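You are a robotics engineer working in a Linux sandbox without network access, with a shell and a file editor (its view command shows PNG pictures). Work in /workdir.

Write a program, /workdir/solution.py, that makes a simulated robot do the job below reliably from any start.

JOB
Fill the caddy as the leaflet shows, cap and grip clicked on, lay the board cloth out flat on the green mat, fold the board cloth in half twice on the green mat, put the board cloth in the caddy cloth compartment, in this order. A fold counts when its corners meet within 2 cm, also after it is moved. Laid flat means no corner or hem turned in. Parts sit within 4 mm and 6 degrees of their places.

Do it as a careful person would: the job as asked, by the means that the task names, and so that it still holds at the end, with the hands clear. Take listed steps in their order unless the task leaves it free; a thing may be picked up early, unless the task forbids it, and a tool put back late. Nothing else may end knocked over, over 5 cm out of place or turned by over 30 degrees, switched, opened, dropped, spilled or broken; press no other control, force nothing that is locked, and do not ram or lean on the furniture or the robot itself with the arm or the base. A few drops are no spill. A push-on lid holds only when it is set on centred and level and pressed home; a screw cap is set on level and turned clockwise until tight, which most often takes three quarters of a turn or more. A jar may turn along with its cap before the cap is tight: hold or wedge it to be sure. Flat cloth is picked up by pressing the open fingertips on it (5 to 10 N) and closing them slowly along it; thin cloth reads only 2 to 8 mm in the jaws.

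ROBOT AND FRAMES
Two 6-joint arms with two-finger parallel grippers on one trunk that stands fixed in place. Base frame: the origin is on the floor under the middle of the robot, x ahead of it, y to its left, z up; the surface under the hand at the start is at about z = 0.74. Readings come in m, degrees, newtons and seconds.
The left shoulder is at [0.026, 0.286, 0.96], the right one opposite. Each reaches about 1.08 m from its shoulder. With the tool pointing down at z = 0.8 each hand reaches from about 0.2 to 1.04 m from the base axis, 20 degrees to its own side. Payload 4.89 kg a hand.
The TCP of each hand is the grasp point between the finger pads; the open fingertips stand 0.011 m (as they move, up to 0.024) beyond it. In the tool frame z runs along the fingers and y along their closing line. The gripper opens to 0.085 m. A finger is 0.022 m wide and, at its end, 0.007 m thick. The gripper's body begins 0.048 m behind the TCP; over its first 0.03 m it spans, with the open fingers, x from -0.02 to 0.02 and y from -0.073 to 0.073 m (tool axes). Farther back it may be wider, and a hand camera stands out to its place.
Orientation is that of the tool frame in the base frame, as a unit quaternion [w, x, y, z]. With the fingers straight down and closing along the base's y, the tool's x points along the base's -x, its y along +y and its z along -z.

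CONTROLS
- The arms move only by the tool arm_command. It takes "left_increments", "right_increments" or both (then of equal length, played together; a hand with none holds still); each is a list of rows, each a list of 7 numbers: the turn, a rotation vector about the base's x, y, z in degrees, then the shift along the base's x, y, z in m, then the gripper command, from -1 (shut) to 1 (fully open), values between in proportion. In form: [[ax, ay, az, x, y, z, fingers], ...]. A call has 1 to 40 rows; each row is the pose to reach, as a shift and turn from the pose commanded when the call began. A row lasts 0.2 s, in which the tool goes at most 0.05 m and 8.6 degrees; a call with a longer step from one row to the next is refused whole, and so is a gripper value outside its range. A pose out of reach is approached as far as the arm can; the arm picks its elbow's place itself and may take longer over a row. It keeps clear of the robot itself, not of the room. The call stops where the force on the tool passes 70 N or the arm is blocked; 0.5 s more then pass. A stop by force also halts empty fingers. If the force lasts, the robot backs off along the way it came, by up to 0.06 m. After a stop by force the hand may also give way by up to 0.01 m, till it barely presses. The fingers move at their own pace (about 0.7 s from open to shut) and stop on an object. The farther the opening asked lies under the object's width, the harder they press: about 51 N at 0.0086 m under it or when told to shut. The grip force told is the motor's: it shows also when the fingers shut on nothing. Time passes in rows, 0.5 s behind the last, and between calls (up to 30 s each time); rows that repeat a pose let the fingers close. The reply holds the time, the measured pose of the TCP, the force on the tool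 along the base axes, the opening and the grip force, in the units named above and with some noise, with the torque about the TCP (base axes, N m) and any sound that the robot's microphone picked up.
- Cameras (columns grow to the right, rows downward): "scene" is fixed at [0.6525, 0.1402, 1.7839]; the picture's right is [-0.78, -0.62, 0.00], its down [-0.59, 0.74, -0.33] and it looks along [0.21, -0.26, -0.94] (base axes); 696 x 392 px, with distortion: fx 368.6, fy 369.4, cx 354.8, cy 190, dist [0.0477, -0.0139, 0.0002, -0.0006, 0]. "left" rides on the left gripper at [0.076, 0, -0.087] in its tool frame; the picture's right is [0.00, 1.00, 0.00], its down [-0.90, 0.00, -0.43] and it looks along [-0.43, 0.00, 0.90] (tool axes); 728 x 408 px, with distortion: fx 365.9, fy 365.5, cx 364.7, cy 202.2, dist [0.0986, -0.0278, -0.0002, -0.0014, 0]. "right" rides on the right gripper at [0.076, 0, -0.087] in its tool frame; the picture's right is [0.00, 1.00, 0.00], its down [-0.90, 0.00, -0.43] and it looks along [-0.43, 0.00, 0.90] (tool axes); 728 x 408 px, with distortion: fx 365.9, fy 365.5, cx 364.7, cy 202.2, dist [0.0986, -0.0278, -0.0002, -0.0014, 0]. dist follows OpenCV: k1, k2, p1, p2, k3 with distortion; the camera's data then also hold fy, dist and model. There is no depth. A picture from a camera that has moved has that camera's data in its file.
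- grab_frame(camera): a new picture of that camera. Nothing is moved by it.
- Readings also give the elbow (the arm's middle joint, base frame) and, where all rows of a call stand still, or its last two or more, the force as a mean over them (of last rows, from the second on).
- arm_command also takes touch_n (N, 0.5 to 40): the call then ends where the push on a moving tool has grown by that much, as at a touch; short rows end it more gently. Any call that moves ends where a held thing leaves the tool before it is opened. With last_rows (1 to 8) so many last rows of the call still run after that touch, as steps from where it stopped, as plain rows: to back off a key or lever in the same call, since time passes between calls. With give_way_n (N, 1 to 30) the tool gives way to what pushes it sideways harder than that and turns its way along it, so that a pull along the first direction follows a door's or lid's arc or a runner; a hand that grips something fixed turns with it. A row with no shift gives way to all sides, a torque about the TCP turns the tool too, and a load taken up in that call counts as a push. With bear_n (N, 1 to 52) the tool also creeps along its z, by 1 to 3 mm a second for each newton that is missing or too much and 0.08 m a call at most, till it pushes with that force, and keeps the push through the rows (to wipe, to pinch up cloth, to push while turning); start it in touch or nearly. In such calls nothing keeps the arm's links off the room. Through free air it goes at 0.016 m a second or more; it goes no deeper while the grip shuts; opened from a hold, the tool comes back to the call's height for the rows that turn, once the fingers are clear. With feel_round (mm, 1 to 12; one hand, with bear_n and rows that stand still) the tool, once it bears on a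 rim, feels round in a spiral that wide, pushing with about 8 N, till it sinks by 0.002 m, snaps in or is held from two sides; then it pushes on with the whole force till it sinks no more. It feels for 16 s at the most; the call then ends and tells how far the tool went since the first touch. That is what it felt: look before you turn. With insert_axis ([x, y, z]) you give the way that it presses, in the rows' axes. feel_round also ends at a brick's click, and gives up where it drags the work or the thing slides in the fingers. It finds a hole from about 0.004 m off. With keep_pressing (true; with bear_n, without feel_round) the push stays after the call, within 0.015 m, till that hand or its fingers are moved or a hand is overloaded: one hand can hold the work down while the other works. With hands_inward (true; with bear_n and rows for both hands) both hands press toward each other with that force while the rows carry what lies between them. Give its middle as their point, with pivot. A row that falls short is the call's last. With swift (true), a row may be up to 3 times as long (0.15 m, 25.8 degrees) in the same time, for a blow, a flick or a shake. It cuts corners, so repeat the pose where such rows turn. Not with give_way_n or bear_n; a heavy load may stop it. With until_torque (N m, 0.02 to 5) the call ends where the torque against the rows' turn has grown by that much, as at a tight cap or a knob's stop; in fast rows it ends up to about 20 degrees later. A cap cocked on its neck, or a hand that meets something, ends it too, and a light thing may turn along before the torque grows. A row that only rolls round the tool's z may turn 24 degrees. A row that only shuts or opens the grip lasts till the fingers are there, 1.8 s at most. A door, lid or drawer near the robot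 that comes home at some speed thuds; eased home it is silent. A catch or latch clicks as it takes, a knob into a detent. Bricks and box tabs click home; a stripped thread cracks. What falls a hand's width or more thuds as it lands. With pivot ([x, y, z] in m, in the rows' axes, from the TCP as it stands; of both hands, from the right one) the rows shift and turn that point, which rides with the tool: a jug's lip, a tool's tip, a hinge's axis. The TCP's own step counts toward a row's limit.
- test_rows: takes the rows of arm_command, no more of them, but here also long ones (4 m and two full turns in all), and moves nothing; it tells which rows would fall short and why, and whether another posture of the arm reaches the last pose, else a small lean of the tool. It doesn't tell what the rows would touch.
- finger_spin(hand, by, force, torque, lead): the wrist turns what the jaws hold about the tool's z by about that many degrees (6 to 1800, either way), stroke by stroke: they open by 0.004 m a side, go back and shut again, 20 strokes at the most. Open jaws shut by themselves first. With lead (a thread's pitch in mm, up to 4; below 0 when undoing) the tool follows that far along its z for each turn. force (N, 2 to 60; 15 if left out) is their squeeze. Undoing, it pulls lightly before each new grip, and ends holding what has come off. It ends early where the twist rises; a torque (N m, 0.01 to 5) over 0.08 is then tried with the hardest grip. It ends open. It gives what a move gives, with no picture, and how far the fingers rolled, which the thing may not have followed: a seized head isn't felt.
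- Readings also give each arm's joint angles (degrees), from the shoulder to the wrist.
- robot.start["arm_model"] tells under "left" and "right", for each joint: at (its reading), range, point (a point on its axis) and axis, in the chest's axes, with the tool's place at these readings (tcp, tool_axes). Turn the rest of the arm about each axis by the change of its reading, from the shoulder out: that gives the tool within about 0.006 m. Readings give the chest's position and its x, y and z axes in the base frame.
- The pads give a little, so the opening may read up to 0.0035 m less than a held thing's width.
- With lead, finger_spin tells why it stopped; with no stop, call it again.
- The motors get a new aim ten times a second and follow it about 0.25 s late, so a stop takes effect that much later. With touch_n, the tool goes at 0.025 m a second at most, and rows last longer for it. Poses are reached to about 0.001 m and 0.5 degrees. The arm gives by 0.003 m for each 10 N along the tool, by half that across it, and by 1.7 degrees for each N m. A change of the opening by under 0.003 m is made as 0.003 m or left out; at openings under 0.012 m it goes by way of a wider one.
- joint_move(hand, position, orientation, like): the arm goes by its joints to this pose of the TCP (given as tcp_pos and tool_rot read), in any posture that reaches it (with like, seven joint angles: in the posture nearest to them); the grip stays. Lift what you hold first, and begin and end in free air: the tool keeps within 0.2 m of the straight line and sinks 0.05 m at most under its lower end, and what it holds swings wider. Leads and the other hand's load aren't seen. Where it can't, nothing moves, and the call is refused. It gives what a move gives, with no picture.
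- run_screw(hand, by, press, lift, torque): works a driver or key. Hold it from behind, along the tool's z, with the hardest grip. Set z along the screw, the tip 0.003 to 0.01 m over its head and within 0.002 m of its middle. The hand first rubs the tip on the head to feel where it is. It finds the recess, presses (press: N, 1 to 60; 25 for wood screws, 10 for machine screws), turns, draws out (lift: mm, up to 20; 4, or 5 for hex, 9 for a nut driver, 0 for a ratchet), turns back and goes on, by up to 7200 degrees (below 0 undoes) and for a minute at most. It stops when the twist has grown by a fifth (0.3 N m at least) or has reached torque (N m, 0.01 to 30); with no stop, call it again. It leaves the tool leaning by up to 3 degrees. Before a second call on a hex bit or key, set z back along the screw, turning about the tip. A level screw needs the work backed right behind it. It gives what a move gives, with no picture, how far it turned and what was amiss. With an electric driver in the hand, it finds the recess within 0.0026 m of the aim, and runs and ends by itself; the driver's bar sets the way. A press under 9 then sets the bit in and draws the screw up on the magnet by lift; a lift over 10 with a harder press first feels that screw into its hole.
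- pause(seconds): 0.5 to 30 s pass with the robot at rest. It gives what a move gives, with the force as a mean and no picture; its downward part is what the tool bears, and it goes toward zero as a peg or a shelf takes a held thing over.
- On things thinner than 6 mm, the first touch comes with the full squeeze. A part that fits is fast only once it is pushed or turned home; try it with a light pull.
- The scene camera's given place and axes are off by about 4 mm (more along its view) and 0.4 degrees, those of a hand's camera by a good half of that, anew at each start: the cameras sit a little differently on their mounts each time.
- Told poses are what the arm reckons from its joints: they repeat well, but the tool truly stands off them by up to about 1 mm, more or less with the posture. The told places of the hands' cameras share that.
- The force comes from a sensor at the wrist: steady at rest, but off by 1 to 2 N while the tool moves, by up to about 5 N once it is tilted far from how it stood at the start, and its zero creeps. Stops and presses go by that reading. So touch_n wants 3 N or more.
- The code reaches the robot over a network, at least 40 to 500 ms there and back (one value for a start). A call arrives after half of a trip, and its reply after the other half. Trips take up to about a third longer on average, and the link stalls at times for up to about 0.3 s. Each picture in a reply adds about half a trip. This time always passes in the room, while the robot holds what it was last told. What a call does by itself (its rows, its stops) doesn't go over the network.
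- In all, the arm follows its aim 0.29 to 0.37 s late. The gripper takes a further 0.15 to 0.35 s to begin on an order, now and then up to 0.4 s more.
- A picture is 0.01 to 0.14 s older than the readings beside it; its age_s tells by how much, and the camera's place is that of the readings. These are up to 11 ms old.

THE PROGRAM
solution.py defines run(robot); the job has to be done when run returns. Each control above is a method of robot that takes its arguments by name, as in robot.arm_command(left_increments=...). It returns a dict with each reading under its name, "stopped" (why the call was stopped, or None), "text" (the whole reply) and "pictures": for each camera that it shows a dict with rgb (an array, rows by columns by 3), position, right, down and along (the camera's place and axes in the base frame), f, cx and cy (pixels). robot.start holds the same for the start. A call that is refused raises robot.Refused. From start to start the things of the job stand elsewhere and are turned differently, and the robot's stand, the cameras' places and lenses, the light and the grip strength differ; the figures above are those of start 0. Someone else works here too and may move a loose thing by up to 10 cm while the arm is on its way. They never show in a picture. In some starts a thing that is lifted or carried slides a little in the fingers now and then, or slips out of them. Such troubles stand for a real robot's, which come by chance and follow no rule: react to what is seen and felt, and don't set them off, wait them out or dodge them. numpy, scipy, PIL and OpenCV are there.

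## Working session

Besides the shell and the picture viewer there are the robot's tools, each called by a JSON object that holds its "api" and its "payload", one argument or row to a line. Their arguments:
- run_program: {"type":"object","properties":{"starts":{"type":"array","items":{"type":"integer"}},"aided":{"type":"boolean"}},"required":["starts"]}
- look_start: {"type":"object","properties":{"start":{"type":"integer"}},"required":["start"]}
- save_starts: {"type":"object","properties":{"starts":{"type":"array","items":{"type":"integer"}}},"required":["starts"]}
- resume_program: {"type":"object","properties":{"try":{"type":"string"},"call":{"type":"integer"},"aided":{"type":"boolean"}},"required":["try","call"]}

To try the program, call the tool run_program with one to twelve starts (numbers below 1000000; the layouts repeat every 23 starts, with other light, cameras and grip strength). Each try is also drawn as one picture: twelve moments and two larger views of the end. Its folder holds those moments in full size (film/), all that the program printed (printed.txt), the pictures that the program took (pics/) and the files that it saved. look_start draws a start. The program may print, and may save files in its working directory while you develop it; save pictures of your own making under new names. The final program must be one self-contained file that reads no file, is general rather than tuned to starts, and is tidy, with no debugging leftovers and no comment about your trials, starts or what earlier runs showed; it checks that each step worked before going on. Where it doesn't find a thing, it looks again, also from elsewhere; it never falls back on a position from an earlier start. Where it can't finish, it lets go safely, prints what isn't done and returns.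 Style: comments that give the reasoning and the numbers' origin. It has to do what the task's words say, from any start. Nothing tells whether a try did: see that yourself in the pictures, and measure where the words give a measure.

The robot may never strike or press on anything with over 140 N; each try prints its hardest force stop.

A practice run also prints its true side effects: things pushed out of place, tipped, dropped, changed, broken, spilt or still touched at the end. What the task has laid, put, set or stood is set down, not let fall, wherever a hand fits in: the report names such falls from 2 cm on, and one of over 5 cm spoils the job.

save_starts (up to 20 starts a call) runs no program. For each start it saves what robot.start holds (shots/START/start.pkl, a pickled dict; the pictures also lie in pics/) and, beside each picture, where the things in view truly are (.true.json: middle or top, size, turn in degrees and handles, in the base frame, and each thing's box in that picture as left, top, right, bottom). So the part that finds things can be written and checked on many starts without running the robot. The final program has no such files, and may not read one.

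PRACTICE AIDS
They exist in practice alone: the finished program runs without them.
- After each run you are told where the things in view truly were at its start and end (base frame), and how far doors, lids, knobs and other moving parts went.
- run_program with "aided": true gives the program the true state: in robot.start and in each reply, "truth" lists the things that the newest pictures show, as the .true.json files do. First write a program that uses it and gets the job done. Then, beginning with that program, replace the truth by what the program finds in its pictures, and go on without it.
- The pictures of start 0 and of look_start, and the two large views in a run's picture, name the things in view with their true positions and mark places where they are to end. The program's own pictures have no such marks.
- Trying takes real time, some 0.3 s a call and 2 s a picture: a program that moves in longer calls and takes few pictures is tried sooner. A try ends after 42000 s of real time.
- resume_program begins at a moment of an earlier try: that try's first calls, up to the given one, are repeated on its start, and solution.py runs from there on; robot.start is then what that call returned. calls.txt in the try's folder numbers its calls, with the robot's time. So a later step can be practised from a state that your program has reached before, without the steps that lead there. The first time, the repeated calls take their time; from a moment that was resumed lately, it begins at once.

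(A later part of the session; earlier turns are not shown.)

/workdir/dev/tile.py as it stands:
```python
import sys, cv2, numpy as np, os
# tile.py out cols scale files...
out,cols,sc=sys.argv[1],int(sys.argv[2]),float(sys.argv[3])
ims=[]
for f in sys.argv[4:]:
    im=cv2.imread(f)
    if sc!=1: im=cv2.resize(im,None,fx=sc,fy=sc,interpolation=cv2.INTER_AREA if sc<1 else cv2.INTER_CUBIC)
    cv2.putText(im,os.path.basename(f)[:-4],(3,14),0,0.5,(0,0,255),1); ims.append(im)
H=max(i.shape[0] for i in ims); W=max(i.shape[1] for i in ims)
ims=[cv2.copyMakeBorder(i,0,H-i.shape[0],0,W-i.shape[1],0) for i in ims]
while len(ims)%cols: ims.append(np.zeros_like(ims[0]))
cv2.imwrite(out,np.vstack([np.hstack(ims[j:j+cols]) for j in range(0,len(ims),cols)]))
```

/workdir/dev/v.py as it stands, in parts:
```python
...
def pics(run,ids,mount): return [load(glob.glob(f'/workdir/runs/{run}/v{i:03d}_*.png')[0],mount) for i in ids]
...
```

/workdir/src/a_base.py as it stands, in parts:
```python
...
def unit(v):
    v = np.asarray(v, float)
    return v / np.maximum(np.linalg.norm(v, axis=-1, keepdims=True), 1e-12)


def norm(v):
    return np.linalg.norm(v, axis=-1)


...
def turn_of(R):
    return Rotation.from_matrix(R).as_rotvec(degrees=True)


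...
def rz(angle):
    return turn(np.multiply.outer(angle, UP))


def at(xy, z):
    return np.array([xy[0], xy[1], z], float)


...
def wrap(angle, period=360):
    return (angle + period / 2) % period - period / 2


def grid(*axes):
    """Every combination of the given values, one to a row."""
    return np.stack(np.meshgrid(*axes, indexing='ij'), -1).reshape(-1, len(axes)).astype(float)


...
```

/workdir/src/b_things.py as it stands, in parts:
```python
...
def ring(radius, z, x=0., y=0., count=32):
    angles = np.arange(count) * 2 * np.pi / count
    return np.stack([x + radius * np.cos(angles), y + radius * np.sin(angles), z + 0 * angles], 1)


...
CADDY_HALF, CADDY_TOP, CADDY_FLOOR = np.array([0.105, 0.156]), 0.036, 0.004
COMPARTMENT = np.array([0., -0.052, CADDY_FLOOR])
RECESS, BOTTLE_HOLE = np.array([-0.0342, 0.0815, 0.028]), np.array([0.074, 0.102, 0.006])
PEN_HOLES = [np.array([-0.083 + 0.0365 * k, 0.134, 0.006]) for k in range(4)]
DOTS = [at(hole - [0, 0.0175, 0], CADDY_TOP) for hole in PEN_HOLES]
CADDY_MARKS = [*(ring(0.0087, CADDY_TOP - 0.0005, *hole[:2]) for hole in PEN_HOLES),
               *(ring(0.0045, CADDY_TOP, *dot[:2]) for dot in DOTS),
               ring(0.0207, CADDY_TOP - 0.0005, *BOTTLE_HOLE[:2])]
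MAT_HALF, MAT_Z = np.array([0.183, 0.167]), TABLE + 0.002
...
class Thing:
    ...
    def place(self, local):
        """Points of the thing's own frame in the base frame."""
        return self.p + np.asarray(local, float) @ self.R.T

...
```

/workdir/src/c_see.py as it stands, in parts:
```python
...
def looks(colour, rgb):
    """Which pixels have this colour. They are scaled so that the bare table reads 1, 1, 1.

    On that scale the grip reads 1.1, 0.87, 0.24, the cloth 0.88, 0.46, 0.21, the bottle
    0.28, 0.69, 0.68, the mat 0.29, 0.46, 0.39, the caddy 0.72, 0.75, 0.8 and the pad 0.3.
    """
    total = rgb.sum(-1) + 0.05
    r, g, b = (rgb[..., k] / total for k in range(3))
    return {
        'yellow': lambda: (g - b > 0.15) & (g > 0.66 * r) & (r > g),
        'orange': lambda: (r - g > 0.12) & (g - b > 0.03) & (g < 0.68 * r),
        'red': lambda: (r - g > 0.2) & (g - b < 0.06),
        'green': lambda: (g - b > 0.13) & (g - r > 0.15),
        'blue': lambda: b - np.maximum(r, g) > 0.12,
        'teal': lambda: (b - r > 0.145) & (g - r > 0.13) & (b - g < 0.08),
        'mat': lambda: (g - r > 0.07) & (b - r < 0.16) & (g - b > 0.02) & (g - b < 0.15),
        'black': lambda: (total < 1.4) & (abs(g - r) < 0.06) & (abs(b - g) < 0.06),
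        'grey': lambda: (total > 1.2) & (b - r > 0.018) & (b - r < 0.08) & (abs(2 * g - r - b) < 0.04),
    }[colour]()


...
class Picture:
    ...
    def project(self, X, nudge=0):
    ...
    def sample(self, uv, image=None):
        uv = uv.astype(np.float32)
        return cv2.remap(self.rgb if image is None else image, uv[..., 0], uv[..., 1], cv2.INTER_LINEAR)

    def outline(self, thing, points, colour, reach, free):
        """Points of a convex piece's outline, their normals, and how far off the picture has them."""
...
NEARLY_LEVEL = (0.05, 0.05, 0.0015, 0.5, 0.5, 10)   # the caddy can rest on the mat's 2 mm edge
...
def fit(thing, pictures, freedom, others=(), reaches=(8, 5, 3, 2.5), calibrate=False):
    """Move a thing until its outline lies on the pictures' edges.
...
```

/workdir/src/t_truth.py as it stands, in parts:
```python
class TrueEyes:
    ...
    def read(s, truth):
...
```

View /workdir/dev/a.png

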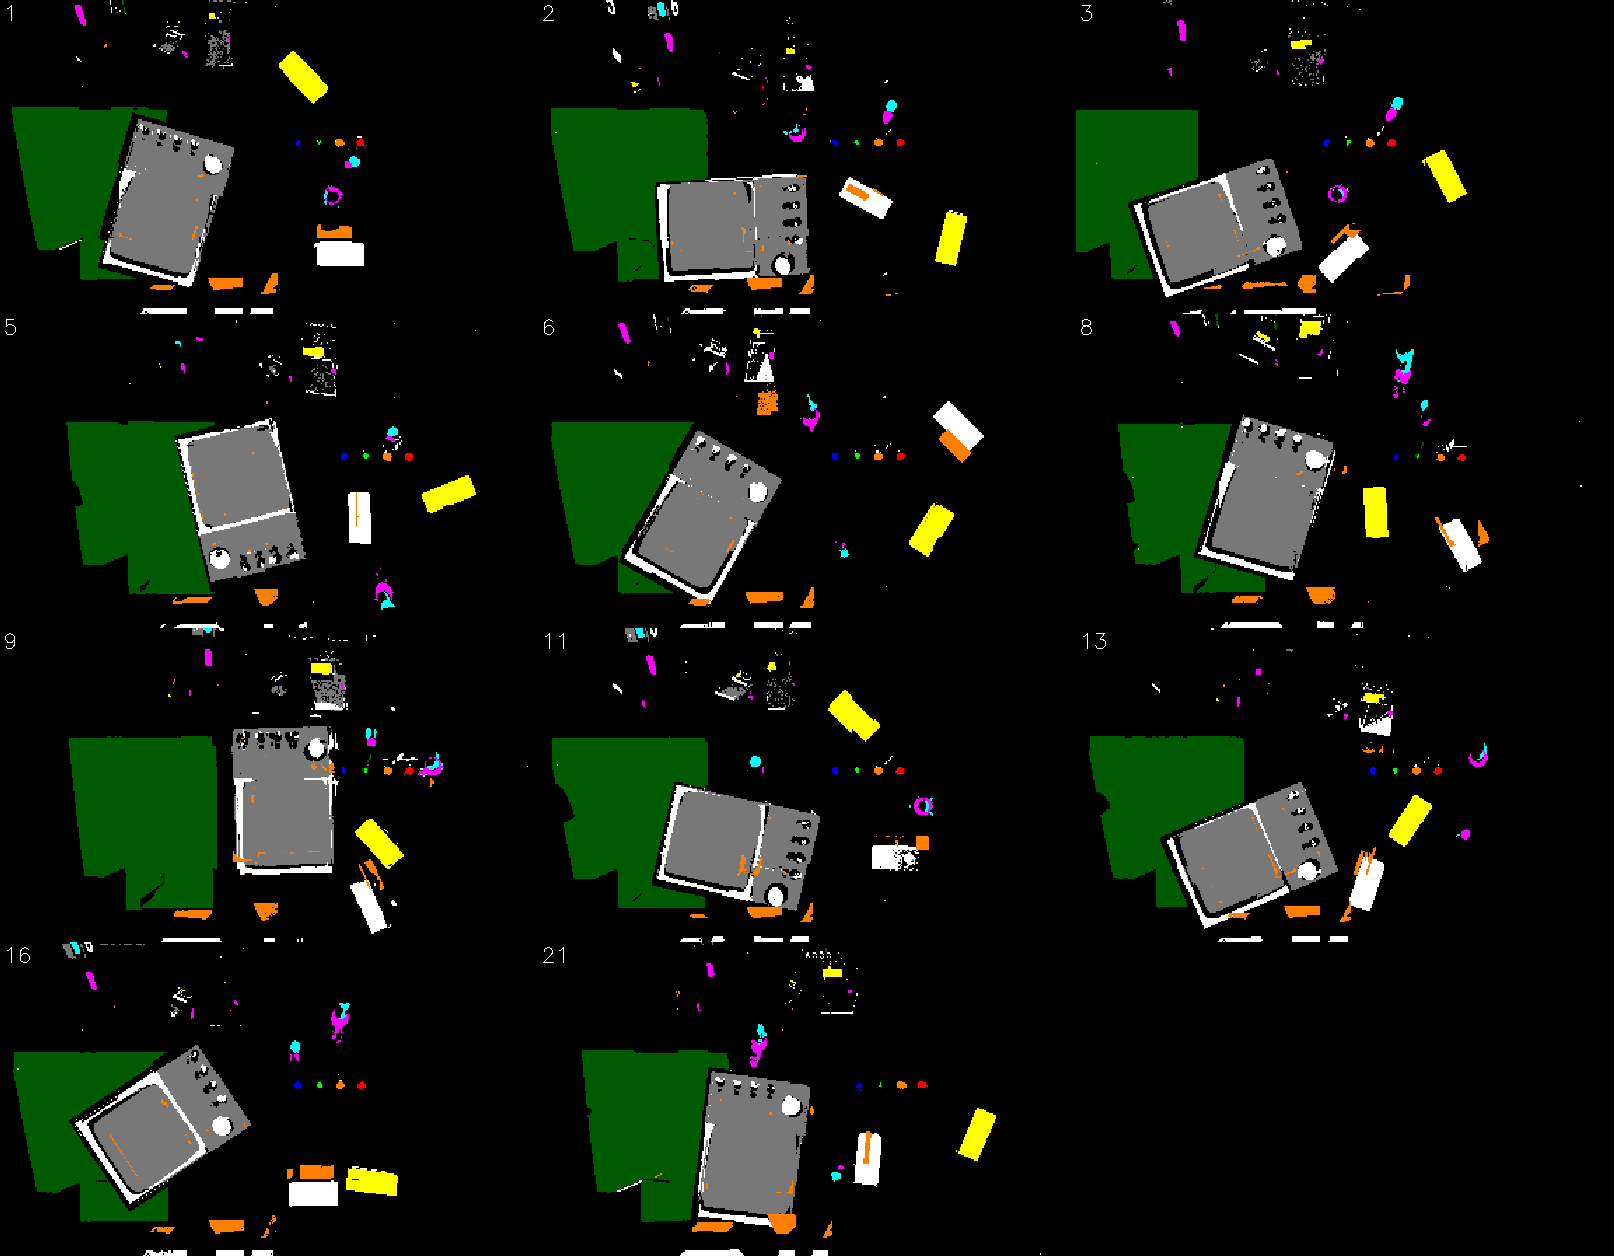

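```bash
cd /workdir && cat > dev/v5.py <<'EOF'
exec(open('/workdir/dev/v.py').read())
# chroma of known surfaces
NAMES = {'kit caddy': 'caddy', 'eraser pad': 'pad', 'eraser grip': 'grip', 'cleaner bottle': 'bottle', 'spray cap': 'cap'}
from collections import defaultdict
V=defaultdict(list)
for s in (1,2,3,5,6,8,9,11,13,16,21):
    run='042_start%d'%s
    mount=np.zeros(6); P=pics(run,range(2,11),mount); T={t['name']:t for p in P for t in p.data['truth']}
    c=T['kit caddy']; cad=fit(Thing('caddy',at(c['centre'],0.741),rz(c['yaw'])),P,NEARLY_LEVEL,calibrate=True,reaches=(8,5,3,2.5,2.5))
    print(s,((cad.p-at(c['centre'],c['centre'][2]-0.018))*1000).round(1),round(wrap(cad.yaw-c['yaw']),1),round(cad.match,2),(mount*[1e3,1e3,1e3,1,1,1]).round(2))
    y0=T['green mat']['top'][1]
    pts={n:[0.945,y0-0.444-0.046*k,0.865] for k,n in enumerate(['blue','green','black','red'])}
    pts['cap']=at(T['spray cap']['centre'],0.765); pts['pad']=at(T['eraser pad']['centre'],0.754); pts['grip']=at(T['eraser grip']['centre'],0.762); pts['mat']=[0.9,y0+0.06,0.742]
    for k,d in enumerate(DOTS): pts['dot%d'%k]=cad.place(d)
    pts['top']=cad.place([0.04,0.07,0.036]); pts['floor']=cad.place(COMPARTMENT)
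    for n,q in pts.items():
        for p in P:
            uv=p.project(np.array(q,float)[None,None])
            if p.sample(uv,p.free)[0,0]>0: V[n].append(p.sample(uv)[0,0])
for n,v in V.items():
    v=np.array(v); t=v.sum(1)+0.05; r,g,b=(v/t[:,None]).T
    f=lambda x:np.percentile(x,[3,20,50,80,97]).round(2)
    print('%6s'%n,len(v),'tot',f(t),'g-r',f(g-r),'g-b',f(g-b))
EOF
time python3 dev/v5.py
```

```text
1 [ 0.7 -1.5 -1.1] 0.7 0.92 [ 1.65 -1.35 -0.74  0.43  0.07 -0.18]
2 [-1.3 -0.2 -0.7] 0.3 0.88 [ 1.6   2.82 -0.7  -0.01 -0.02  0.13]
3 [-1.2 -0.7 -1.4] 0.6 0.88 [-1.02  1.28 -0.82 -0.08 -0.06  0.1 ]
5 [-0.8  1.1 -0.4] 0.8 0.86 [-1.48  1.16  1.75 -0.06  0.04 -0.04]
6 [ 0.6 -1.7 -0. ] 0.6 0.91 [ 0.27  1.07 -1.22 -0.13  0.    0.1 ]
8 [ 0.8 -1.  -1.1] 0.8 0.96 [-1.71  3.26 -1.96 -0.02 -0.01  0.12]
9 [ 0.2 -0.8  0.5] 0.9 0.92 [-0.7   3.94  0.68 -0.09  0.13  0.33]
11 [-1.7  0.5 -1.9] 0.9 0.87 [ 0.3   1.05 -0.16 -0.24 -0.04 -0.04]
13 [-1.3 -0.5 -1.9] 0.6 0.88 [ 1.06  1.62 -0.95 -0.05 -0.1  -0.1 ]
16 [-2.  -2.6 -1. ] 0.4 0.89 [ 1.24  0.89 -4.27  0.14 -0.06  0.02]
21 [ 0.4 -1.  -0.3] 0.2 0.96 [ 2.18 -1.21 -4.6   0.32  0.06  0.07]
  blue 23 tot [1.26 1.35 1.43 1.47 1.55] g-r [0.07 0.07 0.07 0.08 0.09] g-b [-0.4  -0.37 -0.36 -0.36 -0.35]
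 green 22 tot [1.02 1.1  1.14 1.16 1.17] g-r [0.31 0.32 0.34 0.35 0.39] g-b [0.2  0.21 0.22 0.23 0.24]
 black 33 tot [0.51 0.58 0.6  0.7  0.75] g-r [-0.04 -0.01 -0.    0.01  0.02] g-b [-0.02 -0.01 -0.01  0.    0.01]
   red 33 tot [1.01 1.1  1.21 1.28 1.37] g-r [-0.51 -0.48 -0.46 -0.45 -0.44] g-b [0.01 0.01 0.01 0.02 0.02]
   cap 33 tot [1.36 1.59 1.68 1.83 2.55] g-r [0.11 0.2  0.25 0.26 0.27] g-b [-0.01 -0.    0.    0.    0.01]
   pad 33 tot [0.84 1.01 1.09 1.24 1.39] g-r [-0.   -0.    0.    0.    0.01] g-b [-0.02 -0.02 -0.01 -0.01 -0.01]
  grip 26 tot [2.02 2.08 2.26 2.52 2.66] g-r [-0.11 -0.11 -0.1  -0.09 -0.08] g-b [0.18 0.21 0.23 0.29 0.3 ]
   mat 15 tot [0.94 1.03 1.06 1.09 1.19] g-r [0.15 0.15 0.16 0.16 0.17] g-b [0.06 0.06 0.06 0.07 0.07]
  dot0 71 tot [0.6  0.68 0.76 0.93 1.12] g-r [-0.01 -0.    0.    0.    0.01] g-b [-0.03 -0.02 -0.01 -0.01 -0.  ]
  dot1 72 tot [1.26 1.37 1.5  1.67 1.8 ] g-r [0.04 0.05 0.06 0.07 0.08] g-b [-0.38 -0.36 -0.34 -0.3  -0.28]
  dot2 69 tot [1.23 1.32 1.47 1.61 1.81] g-r [-0.5  -0.47 -0.43 -0.37 -0.34] g-b [-0.    0.    0.01  0.01  0.01]
  dot3 69 tot [1.02 1.13 1.23 1.39 1.59] g-r [0.21 0.24 0.28 0.32 0.37] g-b [0.13 0.16 0.18 0.21 0.24]
   top 70 tot [1.97 2.13 2.24 2.38 2.52] g-r [0.01 0.01 0.01 0.01 0.02] g-b [-0.03 -0.02 -0.02 -0.02 -0.02]
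 floor 57 tot [2.02 2.18 2.31 2.46 2.64] g-r [0.01 0.01 0.01 0.02 0.02] g-b [-0.03 -0.03 -0.02 -0.02 -0.02]
real	0m6.546s
user	0m6.377s
sys	0m0.167s
```

```bash
cd /workdir && cat > dev/v6.py <<'EOF'
exec(open('/workdir/dev/v.py').read())
out=[]; zs=[]
for s in (1,2,3,5,6,8,9,11,13,16,21):
    run='042_start%d'%s
    mount=np.zeros(6); P=pics(run,range(2,11),mount); T={t['name']:t for p in P for t in p.data['truth']}
    c=T['kit caddy']; tr=Thing('caddy',at(c['centre'],c['centre'][2]-0.018),rz(c['yaw'])); cad=fit(tr,P,NEARLY_LEVEL,calibrate=True,reaches=(8,5,3,2.5,2.5))
    row=[]
    for k,m in enumerate(CADDY_MARKS):
        A=[];r=[]
        for q in P:
            o=q.outline(cad,m,'mark',2.5,q.free)
            if o is None: continue
            l,n,d=o[:3]; c0=m.mean(0); uv=q.project(cad.place(l))
            J=np.stack([((q.project(cad.place(l+e*1e-4))-uv)*n).sum(1)/1e-4 for e in (np.array([1,0,0]),np.array([0,1,0]),np.array([0,0,1]),unit(l-c0))],1); ok=abs(d)<2; A.append(J[ok]); r.append(d[ok])
        x=np.linalg.lstsq(np.vstack(A),np.concatenate(r),rcond=None)[0]
        row.append([*(tr.R.T@(cad.place(c0+x[:3])-tr.p)),norm(m[0]-c0)+x[3]])
    out.append(row); print(s,round(cad.match,2),((cad.p-tr.p)*1000).round(1),turn_of(cad.R@tr.R.T).round(2),cad.p[2].round(4))
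out=np.array(out)*1000
print(np.c_[out.mean(0),out.std(0)].round(2))
EOF
time python3 dev/v6.py
```

```text
1 0.93 [ 0.6 -1.5 -0.7] [0.27 0.37 0.73] 0.7413
2 0.88 [-1.3 -0.2 -0.7] [ 0.24 -0.09  0.27] 0.7403
3 0.88 [-1.2 -0.6 -0.9] [0.21 0.31 0.63] 0.7411
5 0.86 [-0.8  1.1 -0.4] [ 0.35 -0.08  0.84] 0.7406
6 0.91 [ 0.6 -1.7  0.4] [0.05 0.29 0.6 ] 0.7424
8 0.96 [ 0.7 -0.9 -0.7] [0.27 0.37 0.8 ] 0.7413
9 0.92 [ 0.3 -0.8  0.2] [-0.57  0.42  0.92] 0.7402
11 0.86 [-1.7  0.5 -1.1] [ 0.21 -0.26  0.92] 0.7409
13 0.88 [-1.4 -0.5 -1.2] [0.38 0.02 0.61] 0.7408
16 0.9 [-2.1 -2.5 -0.6] [0.37 0.65 0.42] 0.7414
21 0.96 [ 0.4 -1.  -0.3] [-0.01  0.42  0.23] 0.7407
[[-82.24 133.9   35.22   8.64   0.86   0.67   0.79   0.06]
 [-46.21 133.99  35.05   8.66   0.89   0.56   0.67   0.06]
 [-10.15 134.09  34.91   8.64   0.94   0.46   0.59   0.08]
 [ 25.97 134.13  34.92   8.65   0.96   0.41   0.84   0.07]
 [-82.27 116.54  36.38   4.26   0.8    0.66   0.71   0.07]
 [-46.2  116.58  36.23   4.29   0.8    0.56   0.62   0.06]
 [-10.15 116.64  36.13   4.24   0.83   0.48   0.64   0.07]
 [ 25.91 116.68  36.05   4.26   0.86   0.42   0.83   0.05]
 [ 73.9  104.03  34.81  20.97   0.89   0.4    0.95   0.07]]
real	0m6.667s
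user	0m6.642s
sys	0m0.079s
```

```bash
cd /workdir && python3 - <<'EOF'
import re
f='src/b_things.py'; s=open(f).read()
s=s.replace("np.array([-0.0342, 0.0815, 0.028]), np.array([0.074, 0.102, 0.006])","np.array([-0.0342, 0.0815, 0.031]), np.array([0.074, 0.104, 0.005])")
s=s.replace("[-0.083 + 0.0365 * k, 0.134, 0.006]","[-0.082 + 0.036 * k, 0.134, 0.005]")
s=s.replace("hole - [0, 0.0175, 0]","hole - [0, 0.0174, 0]")
s=s.replace("ring(0.0087, CADDY_TOP - 0.0005,","ring(0.00865, CADDY_TOP - 0.001,").replace("ring(0.0045, CADDY_TOP,","ring(0.0043, CADDY_TOP,").replace("ring(0.0207, CADDY_TOP - 0.0005,","ring(0.021, CADDY_TOP - 0.001,")
open(f,'w').write(s)
f='src/c_see.py'; s=open(f).read()
s=s.replace("(total < 1.4)","(total < 1.55)")
open(f,'w').write(s)
EOF
cat > dev/v7.py <<'EOF'
exec(open('/workdir/dev/v.py').read())
acc=0;n=0; ims=[]
g=grid(np.arange(-0.11,0.11,0.00025),np.arange(0.04,0.165,0.00025),[0.036]).reshape(880,500,3)
for s in (1,2,3,5,6,8,9,11,13,16,21):
    run='042_start%d'%s
    mount=np.zeros(6); P=pics(run,range(2,11),mount); T={t['name']:t for p in P for t in p.data['truth']}
    c=T['kit caddy']; tr=Thing('caddy',at(c['centre'],c['centre'][2]-0.018),rz(c['yaw'])); cad=fit(tr,P,NEARLY_LEVEL,calibrate=True,reaches=(8,5,3,2.5,2.5))
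    print(s,round(cad.match,2),((cad.p-tr.p)*1000).round(1),turn_of(cad.R@tr.R.T).round(2))
    for q in P[-3:]:
        uv=q.project(cad.place(g)); f=(q.sample(uv,q.free)>0)[...,None]; acc=acc+q.sample(uv)*f; n=n+f
im=acc/np.maximum(n,1); L=im.mean(2)
px=L[:,130:200].mean(1); py=L[130:480].mean(0)
gx=np.gradient(px); gy=np.gradient(py)
for lo,hi in ((50,120),(490,570)): k=lo+np.argmax(abs(gx[lo:hi])); print('x',g[k,0,0],gx[k])
for lo,hi in ((50,90),(240,285),(440,490)): k=lo+np.argmax(abs(gy[lo:hi])); print('y',g[0,k,1],gy[k])
cv2.imwrite('/workdir/dev/a.png',np.clip(im[:,::-1,::-1].transpose(1,0,2)*260,0,255).astype(np.uint8))
EOF
python3 dev/v7.py
```

```text
1 1.0 [ 0.4  0.5 -0.1] [0.96 0.16 0.05]
2 1.0 [ 0.   0.3 -0.6] [ 0.23 -0.05 -0.19]
3 1.0 [ 0.2  0.3 -0.5] [ 0.28 -0.01  0.07]
5 0.99 [-0.  -0.2 -0.1] [0.46 0.33 0.26]
6 1.0 [0.9 0.2 0.7] [ 0.61 -0.29 -0.03]
8 1.0 [ 0.4  0.9 -0.1] [0.92 0.09 0.19]
9 1.0 [-0.6  0.6  1.1] [0.13 0.33 0.45]
11 1.0 [-0.2  0.7 -1.1] [0.09 0.09 0.36]
13 1.0 [-0.2  0.4 -0.3] [ 0.18 -0.11  0.06]
16 1.0 [-0.9 -1.1 -0.4] [ 0.46  0.01 -0.25]
21 1.0 [ 0.1  0.8 -0. ] [ 0.72  0.09 -0.38]
x -0.08874999999999998 -0.039121933313675195
x 0.022000000000000117 0.030982107517523227
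y 0.057000000000000016 -0.03553652167492294
y 0.10650000000000007 0.02323451701352791
y 0.1557500000000001 -0.01454868468027265
```

View /workdir/dev/a.png

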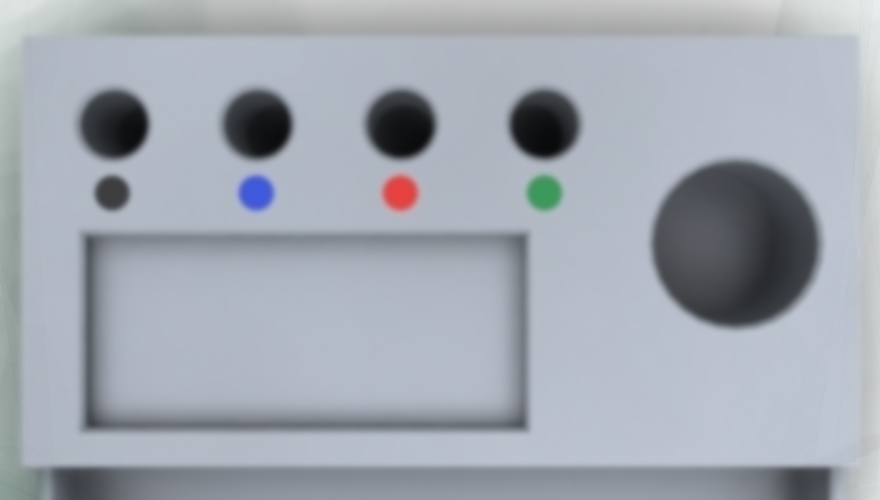

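```bash
cd /workdir && R=runs/041_start22; python3 dev/tile.py dev/a.png 3 0.85 $R/v022_right.png $R/v023_right.png $R/v025_right.png $R/v029_right.png $R/v031_right.png $R/v019_right.png $R/v035_right.png $R/v037_right.png $R/v041_right.png $R/v043_right.png $R/v049_right.png $R/v056_right.png; ls runs/040_start22/v_* | grep png
```

```text
runs/040_start22/v_00_blk.png
runs/040_start22/v_01_blk2.png
runs/040_start22/v_02_blk3.png
runs/040_start22/v_03_pad.png
runs/040_start22/v_04_pad2.png
runs/040_start22/v_05_cap.png
runs/040_start22/v_06_cap2.png
runs/040_start22/v_07_grip.png
runs/040_start22/v_08_bottle.png
runs/040_start22/v_09_pens.png
runs/040_start22/v_10_leaf.png
```

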